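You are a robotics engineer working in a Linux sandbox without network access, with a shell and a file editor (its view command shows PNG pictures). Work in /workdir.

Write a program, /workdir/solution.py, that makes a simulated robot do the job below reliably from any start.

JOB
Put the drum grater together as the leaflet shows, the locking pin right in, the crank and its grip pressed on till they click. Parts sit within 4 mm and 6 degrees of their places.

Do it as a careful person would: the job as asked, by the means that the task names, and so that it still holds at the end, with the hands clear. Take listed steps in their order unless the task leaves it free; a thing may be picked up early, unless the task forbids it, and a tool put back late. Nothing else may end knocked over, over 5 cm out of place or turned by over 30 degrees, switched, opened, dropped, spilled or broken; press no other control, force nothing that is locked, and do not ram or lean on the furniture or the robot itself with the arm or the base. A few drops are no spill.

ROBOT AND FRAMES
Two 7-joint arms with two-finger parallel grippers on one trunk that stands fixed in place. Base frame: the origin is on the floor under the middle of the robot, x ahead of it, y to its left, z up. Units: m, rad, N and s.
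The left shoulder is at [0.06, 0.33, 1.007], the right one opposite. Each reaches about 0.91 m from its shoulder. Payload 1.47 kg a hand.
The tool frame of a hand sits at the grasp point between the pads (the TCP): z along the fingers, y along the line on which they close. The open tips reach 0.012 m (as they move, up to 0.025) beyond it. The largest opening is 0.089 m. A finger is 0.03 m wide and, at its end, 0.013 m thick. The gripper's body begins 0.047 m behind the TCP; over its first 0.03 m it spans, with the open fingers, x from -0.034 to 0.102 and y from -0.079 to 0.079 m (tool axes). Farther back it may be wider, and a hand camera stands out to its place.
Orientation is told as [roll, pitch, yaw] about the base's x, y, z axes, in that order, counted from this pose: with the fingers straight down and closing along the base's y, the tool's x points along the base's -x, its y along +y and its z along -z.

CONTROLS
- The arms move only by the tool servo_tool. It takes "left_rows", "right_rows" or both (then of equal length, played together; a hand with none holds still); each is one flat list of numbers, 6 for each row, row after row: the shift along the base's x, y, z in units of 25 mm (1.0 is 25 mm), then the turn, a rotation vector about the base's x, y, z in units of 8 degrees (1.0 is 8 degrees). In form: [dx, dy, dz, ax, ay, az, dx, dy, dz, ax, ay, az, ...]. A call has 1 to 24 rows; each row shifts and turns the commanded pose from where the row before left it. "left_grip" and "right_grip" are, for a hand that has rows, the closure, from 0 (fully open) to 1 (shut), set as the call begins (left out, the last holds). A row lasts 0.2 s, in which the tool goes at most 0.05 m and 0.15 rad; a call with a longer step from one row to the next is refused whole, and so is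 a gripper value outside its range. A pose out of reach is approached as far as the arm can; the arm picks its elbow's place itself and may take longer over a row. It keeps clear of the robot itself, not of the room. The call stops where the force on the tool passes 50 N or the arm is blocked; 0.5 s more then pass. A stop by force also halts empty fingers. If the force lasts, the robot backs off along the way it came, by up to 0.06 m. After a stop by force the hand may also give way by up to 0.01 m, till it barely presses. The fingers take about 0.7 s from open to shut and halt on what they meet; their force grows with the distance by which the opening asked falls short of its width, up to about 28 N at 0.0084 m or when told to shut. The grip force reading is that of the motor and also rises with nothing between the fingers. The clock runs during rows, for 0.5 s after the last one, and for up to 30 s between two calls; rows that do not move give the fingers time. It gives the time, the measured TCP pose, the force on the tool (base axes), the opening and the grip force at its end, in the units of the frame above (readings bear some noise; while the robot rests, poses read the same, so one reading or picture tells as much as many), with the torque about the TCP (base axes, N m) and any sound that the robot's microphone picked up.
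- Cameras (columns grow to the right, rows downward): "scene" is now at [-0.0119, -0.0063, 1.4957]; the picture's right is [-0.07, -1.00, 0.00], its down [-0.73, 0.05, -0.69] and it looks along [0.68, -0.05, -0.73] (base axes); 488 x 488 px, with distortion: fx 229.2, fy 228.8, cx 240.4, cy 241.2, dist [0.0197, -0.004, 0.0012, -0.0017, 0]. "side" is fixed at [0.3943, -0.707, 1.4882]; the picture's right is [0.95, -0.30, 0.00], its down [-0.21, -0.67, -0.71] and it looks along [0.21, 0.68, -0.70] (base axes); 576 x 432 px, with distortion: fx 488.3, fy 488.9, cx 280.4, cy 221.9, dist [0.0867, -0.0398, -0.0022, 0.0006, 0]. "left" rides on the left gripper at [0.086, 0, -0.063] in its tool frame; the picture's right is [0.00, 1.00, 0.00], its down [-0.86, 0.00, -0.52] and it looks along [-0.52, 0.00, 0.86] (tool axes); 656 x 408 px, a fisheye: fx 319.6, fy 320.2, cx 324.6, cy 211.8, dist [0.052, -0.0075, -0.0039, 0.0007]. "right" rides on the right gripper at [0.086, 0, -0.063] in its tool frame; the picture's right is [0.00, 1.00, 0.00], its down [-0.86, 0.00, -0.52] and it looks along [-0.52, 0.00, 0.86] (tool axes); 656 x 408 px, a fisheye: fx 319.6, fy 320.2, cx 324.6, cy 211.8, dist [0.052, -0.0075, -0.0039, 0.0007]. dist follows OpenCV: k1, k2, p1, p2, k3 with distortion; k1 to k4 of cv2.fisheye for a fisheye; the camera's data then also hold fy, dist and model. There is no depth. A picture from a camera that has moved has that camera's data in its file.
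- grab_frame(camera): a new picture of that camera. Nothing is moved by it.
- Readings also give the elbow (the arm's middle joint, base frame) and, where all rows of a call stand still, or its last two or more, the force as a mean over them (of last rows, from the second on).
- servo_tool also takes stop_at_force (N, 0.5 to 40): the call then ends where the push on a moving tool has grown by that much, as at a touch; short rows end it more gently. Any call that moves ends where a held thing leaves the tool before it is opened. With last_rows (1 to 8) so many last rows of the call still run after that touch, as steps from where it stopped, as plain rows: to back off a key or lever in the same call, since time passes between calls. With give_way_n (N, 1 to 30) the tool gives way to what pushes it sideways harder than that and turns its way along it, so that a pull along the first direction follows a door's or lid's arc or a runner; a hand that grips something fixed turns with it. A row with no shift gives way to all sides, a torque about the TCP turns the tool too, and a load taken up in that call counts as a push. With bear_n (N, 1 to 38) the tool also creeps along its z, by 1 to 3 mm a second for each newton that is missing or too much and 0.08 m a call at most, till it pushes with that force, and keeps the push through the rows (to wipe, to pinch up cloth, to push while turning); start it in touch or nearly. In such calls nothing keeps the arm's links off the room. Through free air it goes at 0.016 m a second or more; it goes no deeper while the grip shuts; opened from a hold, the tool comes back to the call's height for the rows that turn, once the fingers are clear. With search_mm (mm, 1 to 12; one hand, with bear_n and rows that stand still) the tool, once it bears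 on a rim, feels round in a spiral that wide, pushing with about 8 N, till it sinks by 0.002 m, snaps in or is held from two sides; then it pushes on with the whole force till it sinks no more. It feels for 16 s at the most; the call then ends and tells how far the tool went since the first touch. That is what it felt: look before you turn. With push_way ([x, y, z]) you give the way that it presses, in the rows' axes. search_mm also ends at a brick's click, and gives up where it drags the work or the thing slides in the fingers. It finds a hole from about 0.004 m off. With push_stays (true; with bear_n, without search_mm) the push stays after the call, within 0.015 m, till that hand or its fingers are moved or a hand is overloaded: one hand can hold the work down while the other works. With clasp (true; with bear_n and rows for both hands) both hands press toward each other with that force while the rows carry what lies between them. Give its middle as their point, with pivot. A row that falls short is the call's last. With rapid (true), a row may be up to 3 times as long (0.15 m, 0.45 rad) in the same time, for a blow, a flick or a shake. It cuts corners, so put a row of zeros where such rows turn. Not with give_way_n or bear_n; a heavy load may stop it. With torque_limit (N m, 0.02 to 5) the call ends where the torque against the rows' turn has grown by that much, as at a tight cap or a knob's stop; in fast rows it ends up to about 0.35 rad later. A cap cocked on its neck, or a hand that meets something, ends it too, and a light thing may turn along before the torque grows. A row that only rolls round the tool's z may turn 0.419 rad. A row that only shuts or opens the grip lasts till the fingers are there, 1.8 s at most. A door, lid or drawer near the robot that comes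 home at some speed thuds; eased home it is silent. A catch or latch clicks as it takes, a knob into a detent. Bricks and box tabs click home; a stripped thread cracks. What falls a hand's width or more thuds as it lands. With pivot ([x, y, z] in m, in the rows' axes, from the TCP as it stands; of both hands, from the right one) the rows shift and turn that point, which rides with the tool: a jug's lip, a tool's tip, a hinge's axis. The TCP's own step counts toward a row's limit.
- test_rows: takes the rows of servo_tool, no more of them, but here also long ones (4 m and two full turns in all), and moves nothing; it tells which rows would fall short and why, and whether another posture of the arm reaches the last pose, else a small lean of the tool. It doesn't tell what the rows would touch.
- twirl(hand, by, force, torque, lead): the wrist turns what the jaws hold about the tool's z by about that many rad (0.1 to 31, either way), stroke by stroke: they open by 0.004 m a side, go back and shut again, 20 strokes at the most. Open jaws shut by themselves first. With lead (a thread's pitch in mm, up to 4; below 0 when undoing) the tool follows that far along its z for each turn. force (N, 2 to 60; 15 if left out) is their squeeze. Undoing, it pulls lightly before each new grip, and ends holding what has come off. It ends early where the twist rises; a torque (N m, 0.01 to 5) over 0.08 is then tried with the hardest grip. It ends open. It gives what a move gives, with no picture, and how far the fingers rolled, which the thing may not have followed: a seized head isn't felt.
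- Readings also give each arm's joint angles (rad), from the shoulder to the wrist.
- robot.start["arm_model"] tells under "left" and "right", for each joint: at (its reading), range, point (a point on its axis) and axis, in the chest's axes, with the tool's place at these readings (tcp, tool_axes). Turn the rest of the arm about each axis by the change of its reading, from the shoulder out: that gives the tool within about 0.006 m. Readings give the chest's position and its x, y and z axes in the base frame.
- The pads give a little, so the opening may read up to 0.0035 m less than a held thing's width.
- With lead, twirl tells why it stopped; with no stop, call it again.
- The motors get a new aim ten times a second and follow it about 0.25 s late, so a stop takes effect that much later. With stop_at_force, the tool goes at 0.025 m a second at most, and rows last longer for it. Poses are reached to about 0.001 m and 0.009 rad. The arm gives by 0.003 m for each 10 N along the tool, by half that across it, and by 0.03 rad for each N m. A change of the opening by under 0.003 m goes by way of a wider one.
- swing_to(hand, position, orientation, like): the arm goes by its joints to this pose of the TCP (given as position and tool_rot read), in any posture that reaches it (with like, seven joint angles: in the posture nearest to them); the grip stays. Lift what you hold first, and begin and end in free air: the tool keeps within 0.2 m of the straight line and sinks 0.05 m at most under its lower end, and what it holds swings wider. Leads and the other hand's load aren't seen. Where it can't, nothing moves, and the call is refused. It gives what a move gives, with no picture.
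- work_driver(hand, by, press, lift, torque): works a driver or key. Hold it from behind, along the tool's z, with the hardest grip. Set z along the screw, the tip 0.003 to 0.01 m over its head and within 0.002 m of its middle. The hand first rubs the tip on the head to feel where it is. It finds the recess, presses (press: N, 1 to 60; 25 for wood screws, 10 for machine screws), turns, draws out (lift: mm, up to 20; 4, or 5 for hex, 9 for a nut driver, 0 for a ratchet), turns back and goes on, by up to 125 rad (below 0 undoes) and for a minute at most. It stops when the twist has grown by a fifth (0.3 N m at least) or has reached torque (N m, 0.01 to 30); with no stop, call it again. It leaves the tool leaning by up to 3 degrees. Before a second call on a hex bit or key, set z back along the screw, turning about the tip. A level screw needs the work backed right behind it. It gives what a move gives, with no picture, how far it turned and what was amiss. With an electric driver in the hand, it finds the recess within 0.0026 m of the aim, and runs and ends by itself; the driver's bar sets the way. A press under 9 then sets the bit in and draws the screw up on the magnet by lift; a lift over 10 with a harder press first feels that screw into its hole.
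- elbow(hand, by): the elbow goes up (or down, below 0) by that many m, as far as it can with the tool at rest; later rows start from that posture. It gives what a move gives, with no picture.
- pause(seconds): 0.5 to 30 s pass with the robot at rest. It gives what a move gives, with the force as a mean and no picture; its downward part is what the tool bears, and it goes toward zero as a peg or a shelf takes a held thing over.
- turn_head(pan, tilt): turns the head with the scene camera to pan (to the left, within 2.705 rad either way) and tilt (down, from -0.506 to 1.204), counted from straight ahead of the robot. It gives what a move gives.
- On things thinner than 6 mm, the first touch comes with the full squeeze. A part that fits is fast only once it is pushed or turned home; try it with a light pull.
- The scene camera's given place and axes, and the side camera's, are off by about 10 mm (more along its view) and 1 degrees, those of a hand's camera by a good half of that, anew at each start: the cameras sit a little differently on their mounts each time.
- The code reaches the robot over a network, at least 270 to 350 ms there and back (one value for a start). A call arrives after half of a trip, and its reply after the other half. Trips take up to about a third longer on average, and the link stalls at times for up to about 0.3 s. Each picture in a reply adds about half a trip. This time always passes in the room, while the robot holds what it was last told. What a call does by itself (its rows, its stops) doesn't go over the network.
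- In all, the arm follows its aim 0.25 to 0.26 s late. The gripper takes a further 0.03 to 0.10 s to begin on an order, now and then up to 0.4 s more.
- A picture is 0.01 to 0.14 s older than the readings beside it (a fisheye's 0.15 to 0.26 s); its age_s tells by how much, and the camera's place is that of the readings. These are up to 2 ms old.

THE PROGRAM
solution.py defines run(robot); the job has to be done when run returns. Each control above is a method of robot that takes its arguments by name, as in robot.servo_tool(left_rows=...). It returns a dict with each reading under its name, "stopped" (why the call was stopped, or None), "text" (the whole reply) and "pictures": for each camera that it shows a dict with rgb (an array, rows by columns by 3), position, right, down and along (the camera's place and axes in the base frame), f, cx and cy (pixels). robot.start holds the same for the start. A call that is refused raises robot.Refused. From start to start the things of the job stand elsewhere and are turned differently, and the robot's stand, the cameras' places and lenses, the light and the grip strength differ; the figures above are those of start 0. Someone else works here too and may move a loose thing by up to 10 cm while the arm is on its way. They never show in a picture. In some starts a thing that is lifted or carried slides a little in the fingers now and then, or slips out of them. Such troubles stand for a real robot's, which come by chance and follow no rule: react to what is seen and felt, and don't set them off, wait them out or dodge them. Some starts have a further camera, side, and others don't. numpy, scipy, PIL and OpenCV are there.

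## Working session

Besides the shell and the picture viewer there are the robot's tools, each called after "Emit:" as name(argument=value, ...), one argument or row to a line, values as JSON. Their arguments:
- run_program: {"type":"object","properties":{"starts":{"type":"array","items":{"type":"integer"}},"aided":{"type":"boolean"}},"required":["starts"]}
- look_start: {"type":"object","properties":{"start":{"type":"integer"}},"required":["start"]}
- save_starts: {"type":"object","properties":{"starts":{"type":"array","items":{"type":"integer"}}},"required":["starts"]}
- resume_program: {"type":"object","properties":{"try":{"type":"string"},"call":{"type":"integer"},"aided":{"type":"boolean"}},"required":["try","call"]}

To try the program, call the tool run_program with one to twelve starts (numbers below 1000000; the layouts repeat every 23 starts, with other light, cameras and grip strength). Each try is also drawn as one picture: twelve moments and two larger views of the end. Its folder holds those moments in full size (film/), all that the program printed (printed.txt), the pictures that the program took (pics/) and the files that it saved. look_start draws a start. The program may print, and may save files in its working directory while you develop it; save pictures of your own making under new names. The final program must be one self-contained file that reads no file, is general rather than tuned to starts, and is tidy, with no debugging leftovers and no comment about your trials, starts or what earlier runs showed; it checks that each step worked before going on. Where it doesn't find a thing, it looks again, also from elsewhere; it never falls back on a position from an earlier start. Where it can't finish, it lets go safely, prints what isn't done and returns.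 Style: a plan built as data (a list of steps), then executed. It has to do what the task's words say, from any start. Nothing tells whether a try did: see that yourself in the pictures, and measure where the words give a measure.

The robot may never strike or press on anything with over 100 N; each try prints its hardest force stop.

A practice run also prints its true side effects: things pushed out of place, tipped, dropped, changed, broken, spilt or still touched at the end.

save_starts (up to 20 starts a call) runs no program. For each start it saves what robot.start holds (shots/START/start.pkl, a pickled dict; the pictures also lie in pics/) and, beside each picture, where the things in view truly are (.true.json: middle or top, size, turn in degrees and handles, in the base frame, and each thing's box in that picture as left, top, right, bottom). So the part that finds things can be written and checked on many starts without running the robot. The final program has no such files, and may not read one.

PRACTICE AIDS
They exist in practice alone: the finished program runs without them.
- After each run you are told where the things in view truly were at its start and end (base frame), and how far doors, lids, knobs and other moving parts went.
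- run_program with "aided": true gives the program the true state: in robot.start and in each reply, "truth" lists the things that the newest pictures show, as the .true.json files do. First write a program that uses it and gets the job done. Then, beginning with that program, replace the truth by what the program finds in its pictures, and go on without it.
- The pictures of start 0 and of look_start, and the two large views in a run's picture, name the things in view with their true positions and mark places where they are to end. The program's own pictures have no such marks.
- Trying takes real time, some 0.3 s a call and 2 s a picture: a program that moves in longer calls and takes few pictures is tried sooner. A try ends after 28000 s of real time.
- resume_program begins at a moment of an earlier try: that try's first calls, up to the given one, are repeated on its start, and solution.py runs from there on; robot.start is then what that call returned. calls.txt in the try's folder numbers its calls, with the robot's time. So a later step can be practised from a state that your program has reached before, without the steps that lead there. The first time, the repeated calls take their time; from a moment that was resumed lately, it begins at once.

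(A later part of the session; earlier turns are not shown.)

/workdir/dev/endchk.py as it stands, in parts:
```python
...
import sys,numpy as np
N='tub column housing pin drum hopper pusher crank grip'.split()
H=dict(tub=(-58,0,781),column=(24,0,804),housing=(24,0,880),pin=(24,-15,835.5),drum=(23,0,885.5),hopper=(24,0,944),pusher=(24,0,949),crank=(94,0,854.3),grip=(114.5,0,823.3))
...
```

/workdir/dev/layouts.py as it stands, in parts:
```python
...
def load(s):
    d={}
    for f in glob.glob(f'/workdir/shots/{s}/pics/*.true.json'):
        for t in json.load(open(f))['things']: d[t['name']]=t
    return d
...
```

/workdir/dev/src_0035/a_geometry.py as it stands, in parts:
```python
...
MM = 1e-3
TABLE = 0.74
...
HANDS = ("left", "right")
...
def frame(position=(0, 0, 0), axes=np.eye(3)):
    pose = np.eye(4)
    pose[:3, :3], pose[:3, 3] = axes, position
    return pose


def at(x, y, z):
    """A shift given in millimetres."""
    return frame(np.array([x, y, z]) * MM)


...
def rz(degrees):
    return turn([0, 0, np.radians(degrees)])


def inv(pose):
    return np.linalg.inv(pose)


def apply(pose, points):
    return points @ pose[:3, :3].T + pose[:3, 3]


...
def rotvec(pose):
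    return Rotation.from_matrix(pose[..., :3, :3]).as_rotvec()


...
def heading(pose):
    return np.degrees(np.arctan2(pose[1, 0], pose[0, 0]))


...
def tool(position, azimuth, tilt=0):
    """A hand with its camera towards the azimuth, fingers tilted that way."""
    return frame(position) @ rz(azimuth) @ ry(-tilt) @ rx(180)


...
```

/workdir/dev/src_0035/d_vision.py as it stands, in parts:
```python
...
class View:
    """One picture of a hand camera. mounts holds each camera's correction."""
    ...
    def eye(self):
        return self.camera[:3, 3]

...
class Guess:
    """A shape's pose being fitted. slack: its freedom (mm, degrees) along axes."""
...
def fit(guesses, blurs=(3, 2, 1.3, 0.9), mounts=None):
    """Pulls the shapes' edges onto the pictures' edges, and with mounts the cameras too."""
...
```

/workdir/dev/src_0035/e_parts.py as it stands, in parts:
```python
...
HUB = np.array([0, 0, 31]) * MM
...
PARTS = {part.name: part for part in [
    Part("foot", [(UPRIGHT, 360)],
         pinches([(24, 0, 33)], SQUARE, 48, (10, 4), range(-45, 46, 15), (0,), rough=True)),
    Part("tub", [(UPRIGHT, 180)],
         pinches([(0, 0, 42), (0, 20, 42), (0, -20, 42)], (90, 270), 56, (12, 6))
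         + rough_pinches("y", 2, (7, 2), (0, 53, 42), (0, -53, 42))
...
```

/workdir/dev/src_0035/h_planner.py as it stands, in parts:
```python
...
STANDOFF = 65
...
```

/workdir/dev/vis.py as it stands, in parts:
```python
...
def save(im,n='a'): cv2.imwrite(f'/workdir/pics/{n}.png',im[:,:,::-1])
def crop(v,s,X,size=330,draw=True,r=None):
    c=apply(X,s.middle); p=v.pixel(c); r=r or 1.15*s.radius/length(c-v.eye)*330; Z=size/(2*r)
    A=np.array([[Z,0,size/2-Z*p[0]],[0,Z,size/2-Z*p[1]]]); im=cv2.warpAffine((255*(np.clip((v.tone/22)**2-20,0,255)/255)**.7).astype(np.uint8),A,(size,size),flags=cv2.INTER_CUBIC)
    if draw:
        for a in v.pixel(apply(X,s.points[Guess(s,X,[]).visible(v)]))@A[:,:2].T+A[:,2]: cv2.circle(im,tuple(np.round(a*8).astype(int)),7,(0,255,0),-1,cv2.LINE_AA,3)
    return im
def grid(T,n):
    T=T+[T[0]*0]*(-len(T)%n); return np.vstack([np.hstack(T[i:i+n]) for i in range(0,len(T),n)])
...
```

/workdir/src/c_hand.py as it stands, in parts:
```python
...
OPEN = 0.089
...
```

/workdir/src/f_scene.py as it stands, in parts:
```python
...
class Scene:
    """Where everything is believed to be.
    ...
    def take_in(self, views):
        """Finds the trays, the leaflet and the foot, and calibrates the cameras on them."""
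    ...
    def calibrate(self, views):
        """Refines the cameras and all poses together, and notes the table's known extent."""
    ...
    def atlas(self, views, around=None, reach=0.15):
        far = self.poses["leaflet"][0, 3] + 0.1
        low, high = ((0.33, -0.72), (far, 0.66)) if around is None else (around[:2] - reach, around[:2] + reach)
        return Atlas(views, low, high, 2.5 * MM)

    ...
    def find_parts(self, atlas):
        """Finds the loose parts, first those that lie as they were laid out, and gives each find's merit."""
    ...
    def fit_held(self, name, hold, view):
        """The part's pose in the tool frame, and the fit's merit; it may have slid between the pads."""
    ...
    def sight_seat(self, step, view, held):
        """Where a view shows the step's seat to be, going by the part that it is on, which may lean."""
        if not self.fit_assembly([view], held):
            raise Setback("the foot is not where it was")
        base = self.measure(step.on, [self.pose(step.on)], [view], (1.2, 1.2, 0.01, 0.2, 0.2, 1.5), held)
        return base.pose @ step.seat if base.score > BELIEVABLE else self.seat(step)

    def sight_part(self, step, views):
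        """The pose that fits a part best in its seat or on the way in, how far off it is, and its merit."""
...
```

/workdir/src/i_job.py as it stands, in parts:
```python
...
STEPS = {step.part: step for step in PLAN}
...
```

View /workdir/pics/a.png

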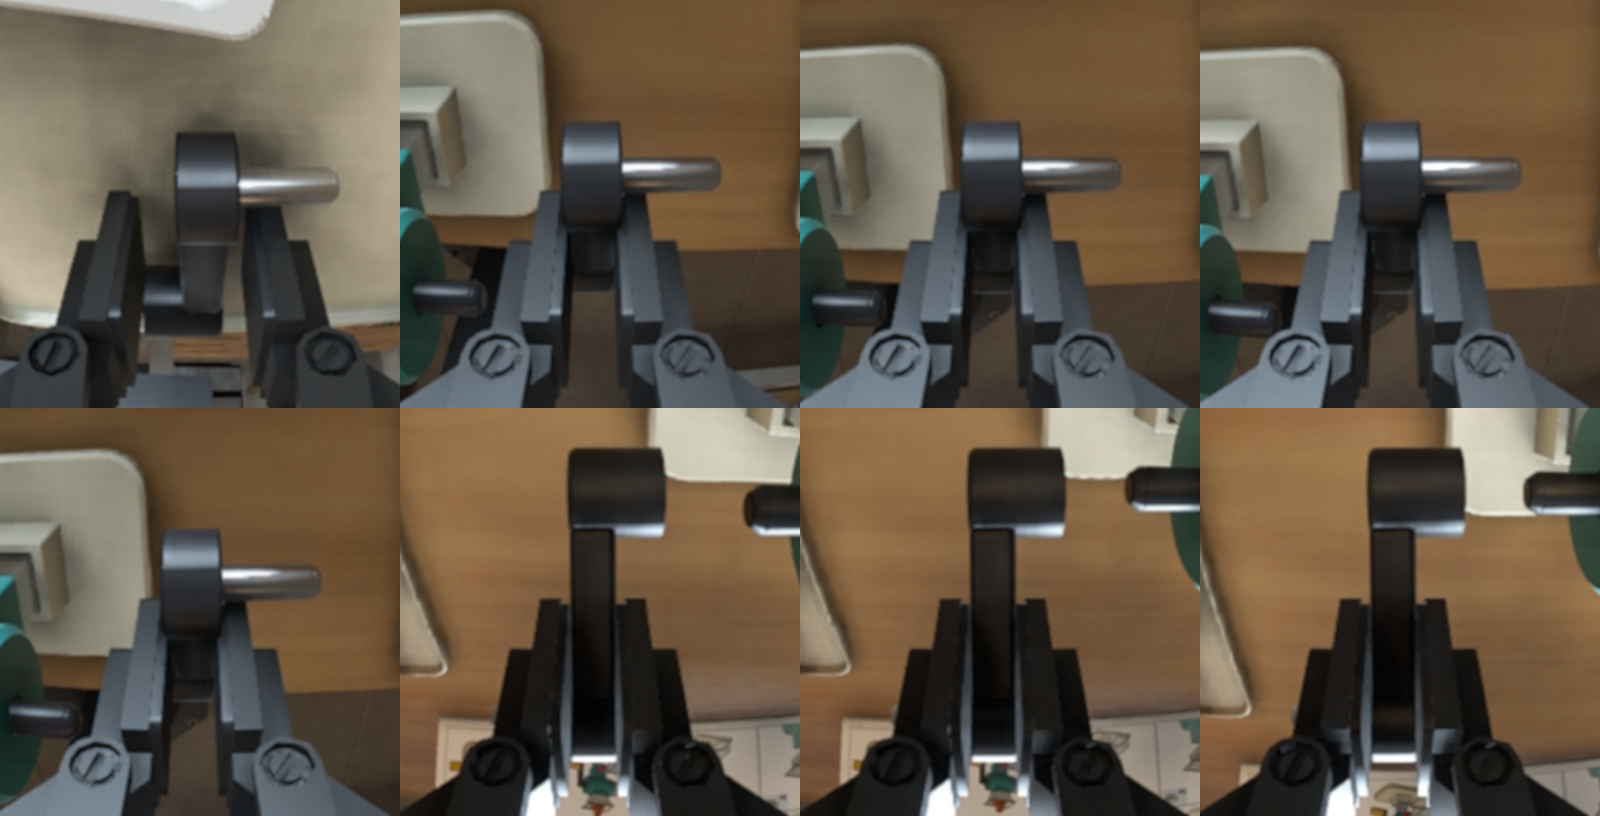

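Emit:
run_program(
  starts=[121,122,123,124,125],
)

```text
start 121: the program ran to its end; ended at 963 s after 478 calls; force stops 0; side effects: none; picture: runs/041_start121/film.png
truly, at the start (base frame, m): grater foot middle [0.562, 0.014, 0.762], turned -14.0 degrees; catch tub middle [0.731, 0.387, 0.769], turned 160.0 degrees; grater column middle [0.584, 0.158, 0.788], turned 142.0 degrees; grater housing middle [0.647, -0.316, 0.804], turned 132.0 degrees; locking pin middle [0.509, 0.273, 0.752], turned -93.0 degrees; grater drum middle [0.59, 0.35, 0.767], turned 87.0 degrees; feed hopper middle [0.588, -0.191, 0.761], turned -88.0 degrees; food pusher middle [0.522, -0.302, 0.785], turned -14.0 degrees; grater crank middle [0.492, -0.203, 0.756], turned 2.0 degrees; crank grip middle [0.475, -0.301, 0.756], turned 92.0 degrees; crank tray middle [0.587, -0.236, 0.746], turned -88.0 degrees; drum tray middle [0.605, 0.343, 0.746], turned -93.0 degrees
truly, at the end (base frame, m): grater foot middle [0.538, 0.015, 0.762], turned -86.0 degrees; catch tub middle [0.534, 0.073, 0.781], turned 94.0 degrees; grater column middle [0.539, -0.009, 0.804], turned 95.0 degrees; grater housing middle [0.54, -0.009, 0.88], turned -85.0 degrees; locking pin middle [0.524, -0.011, 0.835], turned -86.0 degrees; grater drum middle [0.54, -0.007, 0.885], turned -175.0 degrees; feed hopper middle [0.54, -0.009, 0.944], turned -85.0 degrees; food pusher middle [0.539, -0.01, 0.949], turned 5.0 degrees; grater crank middle [0.546, -0.078, 0.854], turned -165.0 degrees; crank grip middle [0.547, -0.098, 0.823], turned 4.0 degrees; drum tray middle [0.606, 0.343, 0.746], turned -93.0 degrees; crank tray middle [0.587, -0.237, 0.746], turned -88.0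 degrees
Setback with the crank: the fingers did not get round the drum
The grater is put together.

start 122: the program ran to its end; ended at 826 s after 388 calls; force stops 0; side effects: none; picture: runs/041_start122/film.png
truly, at the start (base frame, m): grater foot middle [0.553, -0.119, 0.762], turned 80.0 degrees; catch tub middle [0.514, 0.222, 0.769], turned -150.0 degrees; grater column middle [0.69, -0.132, 0.788], turned -81.0 degrees; grater housing middle [0.752, -0.43, 0.804], turned 6.0 degrees; locking pin middle [0.532, 0.139, 0.752], turned -90.0 degrees; grater drum middle [0.609, 0.22, 0.767], turned 80.0 degrees; feed hopper middle [0.792, -0.088, 0.757], turned 79.0 degrees; food pusher middle [0.612, -0.312, 0.785], turned -39.0 degrees; grater crank middle [0.607, -0.374, 0.756], turned -22.0 degrees; crank grip middle [0.551, -0.456, 0.756], turned 68.0 degrees; drum tray middle [0.624, 0.214, 0.746], turned -90.0 degrees
truly, at the end (base frame, m): grater foot middle [0.53, -0.051, 0.762], turned -84.0 degrees; catch tub middle [0.525, 0.007, 0.781], turned -84.0 degrees; grater column middle [0.533, -0.075, 0.804], turned -83.0 degrees; grater housing middle [0.533, -0.074, 0.88], turned -83.0 degrees; locking pin middle [0.517, -0.078, 0.835], turned -83.0 degrees; grater drum middle [0.533, -0.073, 0.885], turned -173.0 degrees; feed hopper middle [0.533, -0.075, 0.944], turned 97.0 degrees; food pusher middle [0.532, -0.075, 0.949], turned 7.0 degrees; grater crank middle [0.542, -0.143, 0.854], turned -150.0 degrees; crank grip middle [0.544, -0.163, 0.823], turned 7.0 degrees; crank tray middle [0.68, -0.444, 0.746], turned -112.0 degrees; drum tray middle [0.624, 0.215, 0.746], turned -90.0 degrees; processor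 work bowl middle [0.1, 0.61, 0.961], turned -90.0 degrees
The grater is put together.

start 123: the program ran to its end; ended at 868 s after 430 calls; force stops 0; side effects: none; picture: runs/041_start123/film.png
truly, at the start (base frame, m): grater foot middle [0.744, -0.014, 0.762], turned -132.0 degrees; catch tub middle [0.691, 0.242, 0.769], turned -175.0 degrees; grater column middle [0.53, 0.128, 0.788], turned 163.0 degrees; grater housing middle [0.658, -0.435, 0.804], turned -82.0 degrees; locking pin middle [0.54, 0.217, 0.752], turned -89.0 degrees; grater drum middle [0.616, 0.299, 0.767], turned 88.0 degrees; feed hopper middle [0.753, -0.389, 0.761], turned 15.0 degrees; food pusher middle [0.585, -0.388, 0.785], turned -96.0 degrees; grater crank middle [0.547, -0.32, 0.756], turned 8.0 degrees; crank grip middle [0.54, -0.419, 0.756], turned 96.0 degrees; drum tray middle [0.631, 0.293, 0.746], turned -89.0 degrees; crank tray middle [0.646, -0.344, 0.746], turned -82.0 degrees
truly, at the end (base frame, m): grater foot middle [0.577, -0.033, 0.762], turned -96.0 degrees; catch tub middle [0.583, 0.026, 0.781], turned 84.0 degrees; grater column middle [0.574, -0.057, 0.804], turned 85.0 degrees; grater housing middle [0.575, -0.056, 0.88], turned -95.0 degrees; locking pin middle [0.559, -0.056, 0.835], turned -95.0 degrees; grater drum middle [0.575, -0.055, 0.885], turned 175.0 degrees; feed hopper middle [0.574, -0.057, 0.944], turned 85.0 degrees; food pusher middle [0.574, -0.057, 0.949], turned -97.0 degrees; grater crank middle [0.569, -0.126, 0.854], turned -22.0 degrees; crank grip middle [0.567, -0.146, 0.823], turned -6.0 degrees; crank tray middle [0.646, -0.344, 0.746], turned -82.0 degrees; drum tray middle [0.631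, 0.295, 0.746], turned -89.0 degrees
The grater is put together.

start 124: the program ran to its end; ended at 824 s after 412 calls; force stops 0; side effects: none; picture: runs/041_start124/film.png
truly, at the start (base frame, m): grater foot middle [0.609, -0.004, 0.762], turned -172.0 degrees; catch tub middle [0.761, 0.392, 0.769], turned -123.0 degrees; grater column middle [0.58, 0.116, 0.788], turned 21.0 degrees; grater housing middle [0.868, -0.002, 0.8], turned 84.0 degrees; locking pin middle [0.587, 0.239, 0.752], turned -89.0 degrees; grater drum middle [0.663, 0.321, 0.767], turned 89.0 degrees; feed hopper middle [0.799, -0.115, 0.757], turned 34.0 degrees; food pusher middle [0.659, -0.141, 0.781], turned -122.0 degrees; grater crank middle [0.602, -0.29, 0.756], turned -6.0 degrees; crank grip middle [0.57, -0.384, 0.756], turned 82.0 degrees; crank tray middle [0.691, -0.337, 0.746], turned -96.0 degrees; drum tray middle [0.678, 0.316, 0.746], turned -89.0 degrees
truly, at the end (base frame, m): grater foot middle [0.579, -0.014, 0.762], turned -96.0 degrees; catch tub middle [0.584, 0.043, 0.781], turned -95.0 degrees; grater column middle [0.577, -0.038, 0.804], turned 84.0 degrees; grater housing middle [0.577, -0.038, 0.88], turned -95.0 degrees; locking pin middle [0.561, -0.038, 0.835], turned -94.0 degrees; grater drum middle [0.578, -0.036, 0.885], turned 175.0 degrees; feed hopper middle [0.577, -0.039, 0.944], turned 85.0 degrees; food pusher middle [0.576, -0.039, 0.949], turned -96.0 degrees; grater crank middle [0.571, -0.107, 0.854], turned -177.0 degrees; crank grip middle [0.568, -0.127, 0.823], turned 175.0 degrees; drum tray middle [0.678, 0.315, 0.746], turned -89.0 degrees; crank tray middle [0.691, -0.337, 0.746],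 turned -96.0 degrees
The grater is put together.

start 125: the program ran to its end; ended at 760 s after 360 calls; force stops 0; side effects: none; picture: runs/041_start125/film.png
truly, at the start (base frame, m): grater foot middle [0.608, -0.128, 0.762], turned 178.0 degrees; catch tub middle [0.779, 0.046, 0.765], turned 152.0 degrees; grater column middle [0.722, 0.177, 0.792], turned 97.0 degrees; grater housing middle [0.724, -0.423, 0.804], turned -32.0 degrees; locking pin middle [0.522, 0.127, 0.752], turned -83.0 degrees; grater drum middle [0.589, 0.216, 0.767], turned 113.0 degrees; feed hopper middle [0.569, -0.433, 0.761], turned -179.0 degrees; food pusher middle [0.585, -0.533, 0.781], turned -33.0 degrees; grater crank middle [0.511, -0.32, 0.756], turned 2.0 degrees; crank grip middle [0.495, -0.418, 0.756], turned 96.0 degrees; drum tray middle [0.605, 0.213, 0.746], turned -83.0 degrees; crank tray middle [0.607, -0.353, 0.746], turned -88.0 degrees; grater leaflet middle [0.95, -0.063, 0.873], turned -89.0 degrees
truly, at the end (base frame, m): grater foot middle [0.558, -0.053, 0.762], turned -95.0 degrees; catch tub middle [0.562, 0.004, 0.781], turned 85.0 degrees; grater column middle [0.556, -0.077, 0.804], turned 85.0 degrees; grater housing middle [0.557, -0.077, 0.88], turned -95.0 degrees; locking pin middle [0.54, -0.076, 0.835], turned -95.0 degrees; grater drum middle [0.557, -0.075, 0.885], turned 175.0 degrees; feed hopper middle [0.557, -0.078, 0.944], turned -95.0 degrees; food pusher middle [0.556, -0.077, 0.949], turned -5.0 degrees; grater crank middle [0.55, -0.146, 0.854], turned -177.0 degrees; crank grip middle [0.548, -0.166, 0.823], turned -5.0 degrees; crank tray middle [0.607, -0.353, 0.746], turned -88.0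 degrees; drum tray middle [0.605, 0.213, 0.746], turned -83.0 degrees
The grater is put together.
```

```bash
cd /workdir; cat <<'E' | python dev/endchk.py
121;538 15 762 -86;534 73 781 94;539 -9 804 95;540 -9 880 -85;524 -11 835 -86;540 -7 885 -175;540 -9 944 -85;539 -10 949 5;546 -78 854;547 -98 823 4
122;530 -51 762 -84;525 7 781 -84;533 -75 804 -83;533 -74 880 -83;517 -78 835 -83;533 -73 885 -173;533 -75 944 97;532 -75 949 7;542 -143 854;544 -163 823 7
123;577 -33 762 -96;583 26 781 84;574 -57 804 85;575 -56 880 -95;559 -56 835 -95;575 -55 885 175;574 -57 944 85;574 -57 949 -97;569 -126 854;567 -146 823 -6
124;579 -14 762 -96;584 43 781 -95;577 -38 804 84;577 -38 880 -95;561 -38 835 -94;578 -36 885 175;577 -39 944 85;576 -39 949 -96;571 -107 854;568 -127 823 175
125;558 -53 762 -95;562 4 781 85;556 -77 804 85;557 -77 880 -95;540 -76 835 -95;557 -75 885 175;557 -78 944 -95;556 -77 949 -5;550 -146 854;548 -166 823 -5
E
ls runs/041_start121/pics | grep png | tr '\n' ' '
```

```text
121 tub 0.1mm/0°, column 0.7mm/1°, housing 0.3mm/1°, pin 1.3mm/0°, drum 1.1mm/1°, hopper 0.3mm/1°, pusher 1.3mm/1°, crank 1.7mm/0°, grip 1.6mm/0°
122 tub 1.1mm/0°, column 0.5mm/1°, housing 1.0mm/1°, pin 1.7mm/1°, drum 1.2mm/1°, hopper 0.5mm/1°, pusher 0.5mm/1°, crank 2.7mm/0°, grip 2.8mm/1°
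123 tub 1.3mm/0°, column 0.5mm/1°, housing 1.0mm/1°, pin 1.0mm/1°, drum 1.1mm/1°, hopper 0.5mm/1°, pusher 0.5mm/1°, crank 1.9mm/0°, grip 2.2mm/0°
124 tub 1.3mm/1°, column 0.5mm/0°, housing 0.5mm/1°, pin 1.9mm/2°, drum 1.7mm/1°, hopper 1.2mm/1°, pusher 1.2mm/0°, crank 1.9mm/0°, grip 1.3mm/1°
125 tub 1.3mm/0°, column 0.1mm/0°, housing 1.1mm/0°, pin 1.2mm/0°, drum 1.4mm/0°, hopper 1.5mm/0°, pusher 0.1mm/0°, crank 0.7mm/0°, grip 1.1mm/0°
000_left.png 000_right.png 000_scene.png 000_side.png 007_left.png 008_right.png 015_left.png 016_right.png 023_left.png 024_right.png 032_left.png 033_right.png 040_left.png 047_left.png 052_left.png 057_left.png 064_left.png 073_left.png 079_left.png 083_left.png 091_left.png 097_left.png 103_left.png 106_left.png 113_left.png 120_left.png 128_right.png 132_right.png 138_right.png 150_right.png 159_left.png 162_left.png 170_left.png 179_left.png 184_left.png 188_left.png 196_left.png 207_left.png 215_right.png 219_right.png 229_left.png 246_left.png 247_right.png 253_left.png 254_right.png 259_left.png 260_right.png 267_left.png 269_right.png 276_left.png 277_right.png 294_right.png 298_right.png 318_left.png 323_right.png 326_right.png 349_right.png 355_right.png 360_right.png 363_right.png 370_right.png 378_right.png 381_right.png 388_right.png 398_right.png 409_left.png 432_right.png 443_right.png 446_right.png 453_right.png 460_right.png 465_right.png 468_right.png 474_right.png 479_right.png 485_right.png 492_right.png 496_right.png 500_right.png 507_left.png 511_left.png 519_right.png 523_right.png 
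```

```bash
cd /workdir; python - <<'E'
from PIL import Image
import json
d='runs/041_start121/pics/'
N=['207_left','229_left','318_left','323_right']
im=Image.new('RGB',(2*656,2*408*1))
for i,n in enumerate(N):
    a=Image.open(d+n+'.png'); im.paste(a,(656*(i%2),408*(i//2)))
    j=json.load(open(d+n+'.json')); print(n,[round(x*1e3,1) for x in j['position']],[round(x,3) for x in j['along']])
im.save('pics/a.png')
E
awk '{printf "%s:%s:%s ", $1, $2,substr($4,1,2)}' runs/041_start121/calls.txt | tr ' ' '\n' | sed -n 196,235p | tr '\n' ' '
```

```text
207_left [529.5, 136.5, 1023.3] [0.046, -0.519, -0.854]
229_left [527.2, 141.4, 1022.9] [0.041, -0.511, -0.858]
318_left [529.3, 138.8, 1022.2] [0.047, -0.514, -0.857]
323_right [494.6, -117.4, 973.4] [0.589, 0.042, -0.807]
196:406.4:pa 197:406.7:gr 198:411.0:se 199:413.6:se 200:414.2:te 201:418.2:se 202:418.7:te 203:421.2:se 204:424.2:se 205:425.8:se 206:428.2:se 207:429.3:el 208:429.9:te 209:430.5:te 210:435.7:se 211:437.0:pa 212:437.3:gr 213:437.9:gr 214:439.7:el 215:440.1:te 216:440.6:te 217:442.9:se 218:444.2:pa 219:444.5:gr 220:445.1:gr 221:445.9:te 222:446.4:te 223:449.3:se 224:450.6:pa 225:450.9:gr 226:451.5:gr 227:452.9:el 228:453.3:te 229:454.4:el 230:454.8:te 231:457.4:se 232:458.7:pa 233:459.0:gr 234:459.6:gr 235:461.1:el 
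```

View /workdir/pics/a.png

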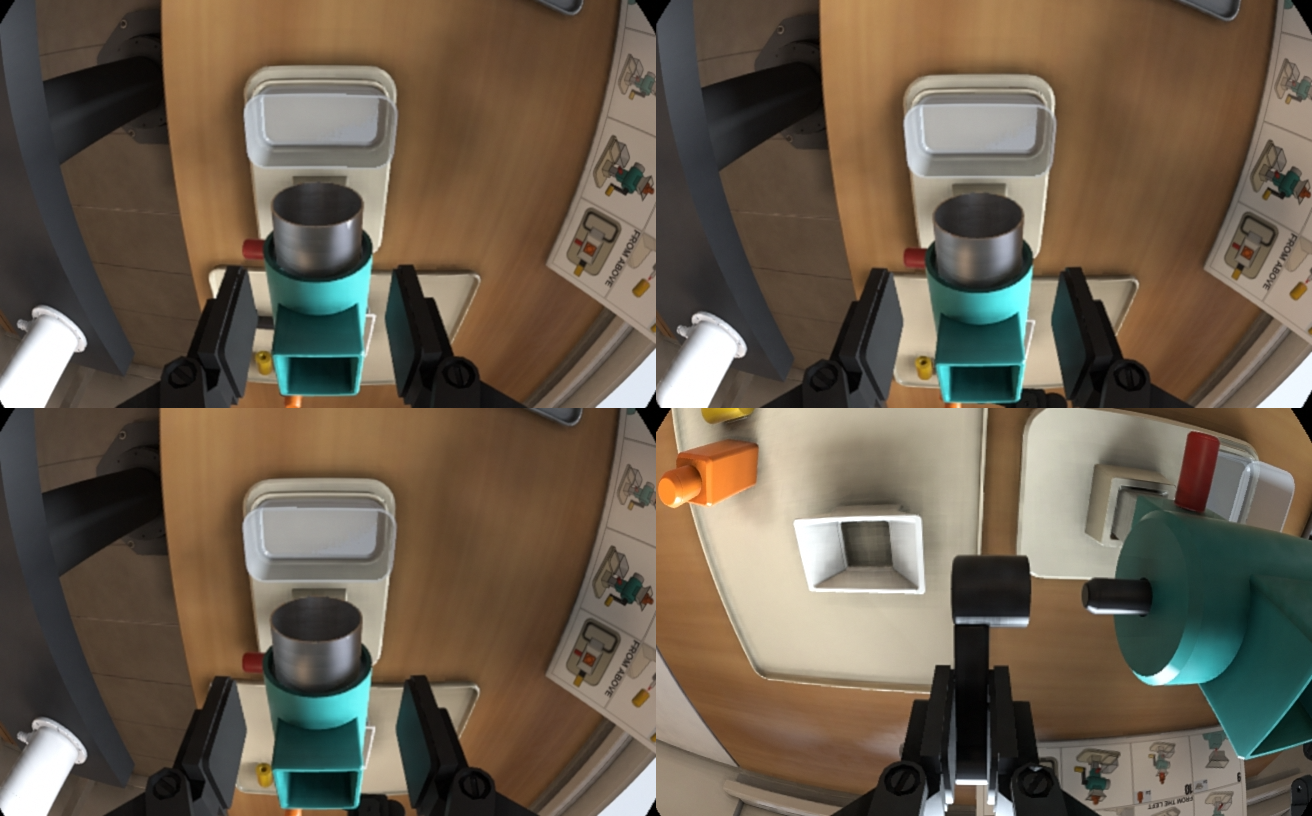

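```bash
cd /workdir; cat runs/041_start121/pics/229_left.json; echo; sed -n 12,40p dev/vis.py; python - <<'E'
import pickle,glob,numpy as np
f=open('runs/038_start110/views00.pkl','rb')
np.set_printoptions(precision=4,suppress=True)
for i in range(4):
    l=pickle.load(f); p=l['pic']; C=np.eye(4); C[:3,:3]=np.array([p['right'],p['down'],p['along']]).T; C[:3,3]=p['position']
    print(l['hand'],(np.linalg.inv(l['tool'])@C)[:3].ravel())
E
```

```text
{"position": [0.5272, 0.1414, 1.0229], "right": [0.9971, 0.0766, 0.0017], "down": [0.0648, -0.8559, 0.5129], "along": [0.0407, -0.5113, -0.8584], "f": 319.6, "cx": 324.6, "cy": 211.8, "fy": 320.2, "dist": [0.052, -0.0075, -0.0039, 0.0007], "model": "fisheye", "age_s": 0.259}
        elif n=='crank': X[n]=frame(c)@rz(t['yaw']-90)@rx(90)
        elif n=='tray': X[name]=frame([c[0],c[1],0.74])@rz(t['yaw'])
        elif n in SHAPES: X[n]=frame([c[0],c[1],t['foot_top_z'][0]])@rz(t['yaw'])
    return X
def getviews(L):
    M={h:np.eye(4) for h in HANDS}
    return M,[View(l['pic'],l['hand'],l['tool'],l['w'],M) for l in L]
def shp(n): return SHAPES[n.split()[-1]]
def overlay(v,items,Z=2,mask=True):
    im=cv2.resize((255*(np.clip((v.tone/22)**2-20,0,255)/255)**.75).astype(np.uint8),None,fx=Z,fy=Z,interpolation=cv2.INTER_CUBIC)
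    if mask: im[cv2.resize(v.free,None,fx=Z,fy=Z,interpolation=cv2.INTER_NEAREST)==0,1]//=2
    for s,X in items:
        i=Guess(s,X,[]).visible(v)
        for a in (v.pixel(apply(X,s.points[i]))+.5)*Z-.5: cv2.circle(im,tuple(np.round(a*8).astype(int)),6,(0,255,0),-1,cv2.LINE_AA,3)
    return im
def save(im,n='a'): cv2.imwrite(f'/workdir/pics/{n}.png',im[:,:,::-1])
def crop(v,s,X,size=330,draw=True,r=None):
    c=apply(X,s.middle); p=v.pixel(c); r=r or 1.15*s.radius/length(c-v.eye)*330; Z=size/(2*r)
    A=np.array([[Z,0,size/2-Z*p[0]],[0,Z,size/2-Z*p[1]]]); im=cv2.warpAffine((255*(np.clip((v.tone/22)**2-20,0,255)/255)**.7).astype(np.uint8),A,(size,size),flags=cv2.INTER_CUBIC)
    if draw:
        for a in v.pixel(apply(X,s.points[Guess(s,X,[]).visible(v)]))@A[:,:2].T+A[:,2]: cv2.circle(im,tuple(np.round(a*8).astype(int)),7,(0,255,0),-1,cv2.LINE_AA,3)
    return im
def grid(T,n):
    T=T+[T[0]*0]*(-len(T)%n); return np.vstack([np.hstack(T[i:i+n]) for i in range(0,len(T),n)])
def loadviews(run):
    L=[]
    for name in sorted(glob.glob(f'/workdir/runs/{run}/views*.pkl')):
        with open(name,'rb') as f:
            while True:
left [-0.0005 -0.8565 -0.5162  0.0867  1.     -0.0006 -0.     -0.     -0.0003
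 -0.5162  0.8565 -0.0635]
right [ 0.0003 -0.8564 -0.5162  0.0859  1.      0.0002  0.0004 -0.0006 -0.0002
 -0.5162  0.8564 -0.0639]
left [ 0.0004 -0.8553 -0.5182  0.0865  1.     -0.0003  0.0013  0.0003 -0.0012
 -0.5182  0.8553 -0.0632]
right [-0.0018 -0.8559 -0.5171  0.0862  1.     -0.0018 -0.0004  0.0002 -0.0007
 -0.5171  0.8559 -0.0641]
```

```bash
cd /workdir/dev; cat > pics2.py <<'E'
from vis import *
import json
from PIL import Image
MOUNT=np.eye(4); MOUNT[:3]=[[0,-0.8560,-0.5170,0.0862],[1,0,0,0],[0,-0.5170,0.8560,-0.0636]]
def pv(run,n,M,w=OPEN):
    d=f'/workdir/runs/{run}/pics/{n}'; p=json.load(open(d+'.json')); p['rgb']=np.array(Image.open(d+'.png').convert('RGB'))
    C=frame(p['position'],Rotation.from_matrix(np.array([p['right'],p['down'],p['along']]).T).as_matrix())
    return View(p,n.split('_')[1],C@inv(MOUNT),w,M)
def first_survey(run):
    N=[f.split('/')[-1][:-4] for f in sorted(glob.glob(f'/workdir/runs/{run}/pics/*t.png'))]
    M={h:np.eye(4) for h in HANDS}; S=Scene(M); V=[pv(run,n,M) for n in N[:10]]
    S.take_in(V); S.find_parts(S.atlas(V)); S.calibrate(V); return S,M,N
E
cat > t82.py <<'E'
from pics2 import *
run='041_start121'; S,M,N=first_survey(run)
for n in 'tub column housing pin drum'.split(): S.seats[n]=STEPS[n].home; S.poses.pop(n)
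for n in ('207_left','229_left','318_left'):
  for d in ((0,0),(0,3),(0,-3)):
    S.poses['foot']=frame([.538+d[0]*MM,.015+d[1]*MM,TABLE])@rz(-85.5); v=pv(run,n,M,0.0606); st=STEPS['drum']
    pose,off,b=S.sight_part(replace(st,mouth=16),[v]); f=S.poses['foot']
    hov=(v.tool@at(0,0,STANDOFF))@inv(PARTS['drum'].grasps[0].pose)
    print(n,'foot',f[:2,3]*1e3,round(heading(f),1),'drum',(inv(f)@pose-st.home)[:3,3]*1e3,round(b,2),'hover vs seat',(inv(f)@hov-st.home)[:3,3]*1e3)
E
python t82.py
```

```text
207_left foot [538.6  14.1] -85.4 drum [-2.4  0.  -0.1] 0.7 hover vs seat [3.1 1.8 1.6]
207_left foot [538.6  14.1] -85.4 drum [-2.4  0.  -0. ] 0.69 hover vs seat [3.1 1.8 1.6]
207_left foot [538.6  14.1] -85.4 drum [-2.5  0.  -0.1] 0.7 hover vs seat [3.1 1.8 1.6]
229_left foot [538.5  14.2] -85.5 drum [-2.7  0.  -0. ] 0.66 hover vs seat [-3.1 -1.3 -0.2]
229_left foot [538.5  14.3] -85.5 drum [-2.6 -0.  -0. ] 0.66 hover vs seat [-3.1 -1.3 -0.2]
229_left foot [538.5  14.1] -85.6 drum [-2.8 -0.  -0. ] 0.66 hover vs seat [-3.2 -1.3 -0.2]
318_left foot [538.2  13.9] -85.8 drum [-2.6  0.  -0.1] 0.67 hover vs seat [-0.2  2.2 -0.4]
318_left foot [538.2  14. ] -85.7 drum [-2.5  0.  -0.1] 0.68 hover vs seat [-0.1  2.2 -0.4]
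318_left foot [538.2  13.9] -85.8 drum [-2.7  0.  -0.1] 0.67 hover vs seat [-0.3  2.2 -0.4]
```

```bash
cd /workdir; awk '{printf "%s:%s:%s\n", $1, $2,substr($4,1,2)}' runs/041_start121/calls.txt | sed -n '180,203p;262,296p' | tr '\n' ' '; ls runs/041_start121/film; grep -h -A7 " brace" runs/038_start109/log.txt | cut -c1-200 | head -20; python - <<'E'
import json
for n in ['215_right','219_right','294_right','298_right','323_right','326_right']:
    j=json.load(open('runs/041_start121/pics/'+n+'.json')); print(n,[round(x*1e3,1) for x in j['position']],[round(x,3) for x in j['along']])
E
```

```text
180:370.5:te 181:376.5:se 182:380.0:se 183:381.3:pa 184:381.6:gr 185:389.5:se 186:390.8:pa 187:391.1:gr 188:392.8:se 189:394.2:se 190:394.7:te 191:397.1:se 192:398.9:se 193:400.3:el 194:400.8:te 195:405.1:se 196:406.4:pa 197:406.7:gr 198:411.0:se 199:413.6:se 200:414.2:te 201:418.2:se 202:418.7:te 203:421.2:se 262:536.1:se 263:537.5:se 264:539.0:el 265:539.5:te 266:542.5:se 267:543.6:el 268:546.3:sw 269:546.9:te 270:550.0:se 271:551.9:se 272:553.4:el 273:553.8:te 274:556.0:se 275:557.1:el 276:560.8:sw 277:561.2:te 278:565.0:se 279:566.3:pa 280:566.6:gr 281:570.8:se 282:572.5:se 283:573.9:se 284:575.2:pa 285:575.5:gr 286:577.3:se 287:578.6:pa 288:578.9:gr 289:583.5:se 290:584.7:se 291:585.7:se 292:586.7:se 293:587.7:se 294:588.9:se 295:591.1:se 296:592.3:se 00_0s.png
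01_26s.png
02_96s.png
03_135s.png
04_173s.png
05_218s.png
06_282s.png
07_351s.png
08_436s.png
09_624s.png
10_779s.png
11_963s.png
559  1093s   brace left drum
560  1094s     . elbow lx0 p[ 467.   411.  1008.3] F[ 0.2 -0.1 -1. ] w62.5 rx0 p[ 569.6 -116.5  918.2] F[ 0.2  0.  -1.2] w12.2  
560  1094s     unwind left 117.32 0.06
562  1097s       . servo lx7 p[ 534.5  328.9 1021. ] F[ 0.6 -0.7  0.1] w62.5 rx0 p[ 569.6 -116.5  918.3] F[ 0.2 -0.8  0.8] w12.2  
563  1098s       . elbow lx0 p[ 534.3  329.2 1020.8] F[ 0.2 -0.8  0. ] w62.5 rx0 p[ 569.6 -116.5  918.2] F[ 0.2  0.  -0.2] w12.2  
564  1101s       . swing lx0 p[ 535.4  329.7 1020.3] F[ 0.5  0.  -1. ] w62.5 rx0 p[ 569.6 -116.5  918.2] F[ 0.2 -0.3  0.1] w12.2  
566  1106s     . servo lx13 p[540.9  51.7 958.9] F[-0.6 -0.4  0.8] w60.4 rx0 p[ 569.5 -116.4  918.3] F[-0.1  0.3 -0.7] w12.2 {'left_grip': 0.32} 
568  1107s     view#97 left
215_right [459.2, -199.1, 918.8] [0.278, 0.011, -0.96]
219_right [437.3, -200.3, 858.2] [0.279, 0.003, -0.96]
294_right [453.7, -201.3, 921.3] [0.279, 0.006, -0.96]
298_right [440.3, -196.6, 857.3] [0.265, 0.001, -0.964]
323_right [494.6, -117.4, 973.4] [0.589, 0.042, -0.807]
326_right [504.3, -115.2, 983.7] [0.484, 0.031, -0.874]
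```

```bash
cd /workdir; for r in runs/03[3678]*; do grep -h "fit_held crank" $r/log.txt | sed -e 's/  */ /g' -e 's/fit_held crank ->//' -e 's/(truth.*//' -e "s/^/$(basename $r | cut -c10-) /" | head -3 | cut -c1-150; done
```

```text
83 221 457s  score0.77 d[-0.4 -0.5 -0. ] r[ 0.1 -0.9 -0.8] err[ 0.5 -0.3 0.4] yaw1.1 up[-0. 9.3 -3.6] tilt90 
84 323 625s  score0.69 d[-1.3 0.3 -0.2] r[-0. -0.2 0.2] err[1.6 0.7 0.9] yaw-0.1 up[-0. 8.6 -5.1] tilt90 
85 222 450s  score0.73 d[-0.6 -0.7 0.1] r[ 0. 0.4 -1. ] err[ 1.3 -0.1 0.6] yaw0.8 up[ 0. 9.4 -3.3] tilt90 
86 254 490s  score0.74 d[-0.5 0.4 -0. ] r[-0.1 0.1 0.5] err[ 0.1 0.5 -0. ] yaw-0.7 up[-0. 9.4 -3.4] tilt90 
87 188 372s  score0.52 d[-13.3 -0.7 11.6] r[ 0.1 -48. 1.5] err[-5.7 -0.2 14.8] yaw0.7 up[-0.1 3.8 -9.3] tilt90 
87 191 377s  score0.60 d[-1.9 -0.2 6.2] r[ 0.2 -1.3 -0.2] err[ 3.9 -1.4 9. ] yaw-0.2 up[-0.1 9.3 -3.6] tilt91 
87 194 381s  score0.79 d[-3.7 -0.1 10.8] r[ 0.3 -2.7 -0.3] err[-0.2 -0.9 -1.1] yaw-0.8 up[ 0.1 9.2 -3.9] tilt90 
100 234 484s  score0.68 d[-0.2 -0. -0.1] r[ 0.1 0.3 -0.1] err[ 0.6 -0.7 -0.8] yaw-0.2 up[-0. 10. 0.] tilt90 
100 262 546s  score0.75 d[-0.6 -0.2 0. ] r[ 0. -0.5 -0.5] err[ 0.3 -0.3 0.6] yaw0.2 up[ 0. 9.4 -3.5] tilt90 
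101 312 618s  score0.69 d[ 0.1 -0.6 -0.2] r[ 0.1 -0.3 -0.3] err[ 0.5 -0.1 -0.2] yaw-10.6 up[9.7 0.5 2.5] tilt15 
101 339 678s  score0.62 d[-2.9 -0.1 3. ] r[ 0.4 1.7 -0.5] err[ 3. 1.4 -1.6] yaw0.6 up[ 0.3 10. -0.1] tilt86 
101 342 682s  score0.60 d[-0. -0.2 0. ] r[0.1 0. 0.1] err[ 3.3 1.6 -1.1] yaw0.7 up[ 0.1 10. 0. ] tilt88 
102 212 424s  score0.73 d[ 0.1 -0.1 -0.1] r[-0.1 0.2 -0.1] err[-0.2 0.2 -0.1] yaw-0.6 up[ 0. 9.4 -3.5] tilt90 
98 201 421s  score0.73 d[-0.3 0.6 0.1] r[-0.1 -0.6 0.7] err[ 0.5 0.7 -0.4] yaw-0.9 up[-0. 9.4 -3.5] tilt89 
105 260 534s  score0.77 d[0.2 0.1 0.1] r[ 0. -0.6 -0.1] err[-0.4 0.6 0.4] yaw-0.1 up[-0. 9.4 -3.5] tilt90 
106 261 522s  score0.78 d[-0. 0.6 -0.1] r[-0.2 -0.3 0.4] err[-0. 1.4 -0.1] yaw-0.6 up[-0. 9.4 -3.5] tilt90 
107 246 511s  score0.78 d[-0.6 -0.6 -0.1] r[ 0.1 -0.2 -1. ] err[ 1.5 -0.4 1. ] yaw0.7 up[-0. 8.6 -5. ] tilt90 
103 239 477s  score0.69 d[ 2.3 -0.4 3.2] r[ 0. 8.2 -0.6] err[ 2.6 1.1 -2.5] yaw0.3 up[ 0. 8.8 -4.7] tilt90 
103 242 481s  score0.70 d[-0.3 -0.2 0. ] r[-0. 0.1 -0.1] err[ 1. 1.6 -3.3] yaw0.5 up[-0. 9.4 -3.5] tilt90 
103 265 526s  score0.70 d[ 0.1 -0.1 0.1] r[-0. 0.2 0.1] err[ 1.4 1.4 -2.8] yaw-0.1 up[-0. 9.4 -3.4] tilt90 
104 236 454s  score0.61 d[-8.8 0.5 2.4] r[ 0.2 -46.3 0.3] err[14.3 9.2 15.5] yaw0.1 up[-0. 6.9 -7.2] tilt90 
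104 239 458s  score0.53 d[-1.8 -0.2 -0.2] r[ 0.2 -0.5 -0.2] err[20.9 13.4 -2.4] yaw0.2 up[ 0. 10. -0.1] tilt90 
104 348 672s  score0.69 d[-0.6 0.4 0. ] r[-0.1 -0.4 0.5] err[ 2. 0.2 -0.3] yaw-0.5 up[ 0. 9.4 -3.5] tilt90 
108 460 940s  score0.75 d[-0.4 0.4 -0.1] r[-0.1 0.6 0.6] err[ 0.4 0.5 -0.4] yaw-1.1 up[-0. 9.4 -3.3] tilt90 
109 573 1116s  score0.77 d[-0.6 0.2 -0.1] r[-0. -0.3 0.1] err[-0.7 0.1 -0.4] yaw-0.1 up[ 0. 9.4 -3.5] tilt90 
110 294 577s  score0.78 d[-0.7 -0.5 -0.6] r[ 0.1 -0.8 -0.9] err[ 1. -0.7 0.2] yaw0.9 up[ 0. 9.4 -3.5] tilt90 
```

```bash
cd /workdir/dev; cat > t83.py <<'E'
from pics2 import *
part=PARTS['crank']; T=[]
for run,foot,names in (('040_start116',(.638,-.054,-88),['258_right','261_right','273_right','285_right','411_right','414_right','417_right']),('041_start121',(.538,.015,-85.5),['323_right','326_right'])):
    S,M,N=first_survey(run)
    for n in 'tub column housing pin drum'.split(): S.seats[n]=STEPS[n].home; S.poses.pop(n)
    S.poses['foot']=frame([*foot[:2],TABLE])@rz(foot[2]); st=STEPS['crank']
    for n in names:
        v=pv(run,n,M,0.012)
        # which grasp: best nominal
        best=None
        for gi,g in enumerate(part.grasps):
            if g.rough: continue
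            P=v.tool@inv(g.pose)
            if (inv(S.poses['foot'])@P)[0,0]<0.9: continue
            G=Guess(part.shape,P,[v],(1.5,.5,.6,.7,1.5,1),v.tool[:3,:3]); fit([G],(6,4,3,2,1.3,1))
            hold,sc=S.fit_held('crank',inv(g.pose),v)
            seat=S.sight_seat(st,v,[('crank',v.tool@hold)])
            d=inv(S.poses['foot'])[:3,:3]@(apply(v.tool@hold,HUB)-apply(seat,HUB))
            print(run[-3:],n,gi,g.cost,'nominal',round(G.score,2),'fit',round(sc,2),'d',(apply(hold@g.pose,np.zeros(3)))*1e3,'r',np.degrees(rotvec(hold@g.pose)),'hub vs seat',d*1e3)
            if best is None or sc>best[0]: best=sc,v.tool@hold
        T.append(crop(v,part.shape,best[1],400))
save(grid(T,5))
E
python t83.py
```

```text
116 258_right 50 2.0 nominal 0.64 fit 0.64 d [ 0.7 -0.1 -0.1] r [-0.1  0.2 -0.2] hub vs seat [37.7 -1.3 12.1]
116 258_right 55 2.0 nominal 0.56 fit 0.64 d [ 1.3 -0.1  5. ] r [-0.1  0.1 -0.2] hub vs seat [37.7  2.2 -3.8]
116 258_right 100 0.0 nominal 0.21 fit 0.39 d [-6.5 -1.5  3.5] r [-0.5 34.1  0. ] hub vs seat [35.3 71.2 40.5]
116 258_right 105 0.0 nominal 0.18 fit 0.39 d [-10.3  -1.3   5.4] r [-0.5 49.3 -0.2] hub vs seat [35.3 71.6 41.1]
116 261_right 50 2.0 nominal 0.57 fit 0.55 d [ 0.7 -0.1 -0.1] r [-0.1 -0.2 -0.3] hub vs seat [36.1 -2.7  7.5]
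116 261_right 55 2.0 nominal 0.46 fit 0.57 d [ 1.2 -0.1  5.2] r [-0.1  0.6 -0.2] hub vs seat [36.1  3.  -8.7]
116 261_right 100 0.0 nominal 0.18 fit 0.39 d [-7.2 -0.9  3.3] r [-0.6 33.  -0.5] hub vs seat [35.6 65.2 43.9]
116 261_right 105 0.0 nominal 0.2 fit 0.32 d [-3.2 -1.6  0.8] r [ 0.7 31.7 -0.1] hub vs seat [34.9 75.8 37.3]
116 273_right 50 2.0 nominal 0.53 fit 0.53 d [ 0.7 -0.2 -0.1] r [-0.1  0.1 -0.3] hub vs seat [37.4 -0.2  6.4]
116 273_right 55 2.0 nominal 0.45 fit 0.54 d [ 1.1 -0.1  5.3] r [-0.1  0.8 -0.3] hub vs seat [37.4  5.7 -9.8]
116 273_right 100 0.0 nominal 0.16 fit 0.41 d [-7.5 -0.4  3.7] r [ 0.4 32.9 -1. ] hub vs seat [36.1 67.7 42.3]
116 273_right 105 0.0 nominal 0.21 fit 0.32 d [-4.  -2.2  1. ] r [-0.1 31.9  0.6] hub vs seat [35.4 77.6 36.1]
116 285_right 50 2.0 nominal 0.52 fit 0.51 d [ 0.7 -0.2 -0.1] r [-0.1 -0.  -0.3] hub vs seat [36.9 -3.9  7.8]
116 285_right 55 2.0 nominal 0.42 fit 0.53 d [ 1.1 -0.1  5.2] r [-0.1  0.5 -0.3] hub vs seat [36.9  1.6 -8.3]
116 285_right 100 0.0 nominal 0.21 fit 0.4 d [-7.3 -0.7  3.5] r [-0.3 33.  -0.8] hub vs seat [36.  64.  43.9]
116 285_right 105 0.0 nominal 0.21 fit 0.27 d [-2.5 -0.3  0.5] r [ 0.1 18.8 -0.8] hub vs seat [36.1 76.6 27.3]
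116 411_right 0 0.0 nominal 0.25 fit 0.8 d [ 6.9 -0.  10.3] r [  0.3 -31.8  -0.5] hub vs seat [ 36.8   5.2 -16.5]
116 411_right 5 0.0 nominal 0.44 fit 0.66 d [ 5.3 -0.1  4.8] r [  0.1 -19.2  -0.4] hub vs seat [ 37.4   5.9 -15.1]
116 411_right 150 2.0 nominal 0.25 fit 0.4 d [-1.4  1.5  5.9] r [ 0.6  1.4 -0.5] hub vs seat [35.6 76.4 10.8]
116 411_right 155 2.0 nominal 0.2 fit 0.35 d [7.2 0.5 2.3] r [  0.2 -29.9   1.2] hub vs seat [37.6 74.7 26.9]
116 414_right 0 0.0 nominal 0.28 fit 0.79 d [ 6.9 -0.  10.3] r [  0.3 -31.8  -0.5] hub vs seat [36.7  2.4 -2.5]
116 414_right 5 0.0 nominal 0.43 fit 0.62 d [ 5.7 -0.1  4. ] r [  0.1 -19.3  -0.3] hub vs seat [36.6  1.3 -0.3]
116 414_right 150 2.0 nominal 0.24 fit 0.42 d [ 0.5 -2.9  0.5] r [-13.1   0.9  -2.1] hub vs seat [34.6 70.8 28.4]
116 414_right 155 2.0 nominal 0.18 fit 0.56 d [-9.4 -1.8  8.7] r [-1.1 42.5 -1.5] hub vs seat [37.1 52.3 -9.4]
116 417_right 0 0.0 nominal 0.24 fit 0.79 d [12.9 -0.3  9.5] r [ -0.6 -42.5  -0.6] hub vs seat [37.1  0.3 -2. ]
116 417_right 5 0.0 nominal 0.44 fit 0.67 d [ 5.5 -0.1  4.6] r [  0.1 -19.3  -0.4] hub vs seat [37.2 -1.2  3. ]
116 417_right 150 2.0 nominal 0.27 fit 0.46 d [-8.6 -1.6  1.5] r [ 1.1 45.8 -0.6] hub vs seat [39.2 54.4  0.9]
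116 417_right 155 2.0 nominal 0.21 fit 0.43 d [-6.5 -2.2 -1.2] r [ 0.2 31.1 -0.9] hub vs seat [39.2 55.1 -0.3]
121 323_right 0 0.0 nominal 0.25 fit 0.78 d [6.3 0.3 3.8] r [  0.  -18.    0.2] hub vs seat [38.2  1.7 -3.6]
121 323_right 5 0.0 nominal 0.53 fit 0.77 d [3.6 0.3 0.5] r [-0.1 -6.9  0.2] hub vs seat [38.1  2.2 -4.5]
121 323_right 150 2.0 nominal 0.24 fit 0.46 d [2.4 0.1 4.9] r [ -0.1 -30.3   0.7] hub vs seat [38.6 77.5 35.8]
121 323_right 155 2.0 nominal 0.26 fit 0.55 d [-1.6  1.5  3.8] r [ 4.7 -1.3  1.5] hub vs seat [40.  79.9  4.8]
121 326_right 0 0.0 nominal 0.22 fit 0.76 d [6.1 0.3 4. ] r [  0.  -17.7   0.2] hub vs seat [36.6  0.1  0.4]
121 326_right 5 0.0 nominal 0.59 fit 0.76 d [3.6 0.3 0.5] r [-0.1 -7.   0.2] hub vs seat [36.7  0.5 -0.6]
121 326_right 150 2.0 nominal 0.22 fit 0.38 d [-1.   0.1  5.3] r [-0.   0.   0.2] hub vs seat [37.  79.3  7.4]
121 326_right 155 2.0 nominal 0.23 fit 0.39 d [7.7 0.1 3.2] r [ -0.  -45.3   1.1] hub vs seat [37.6 79.3 33.9]
```

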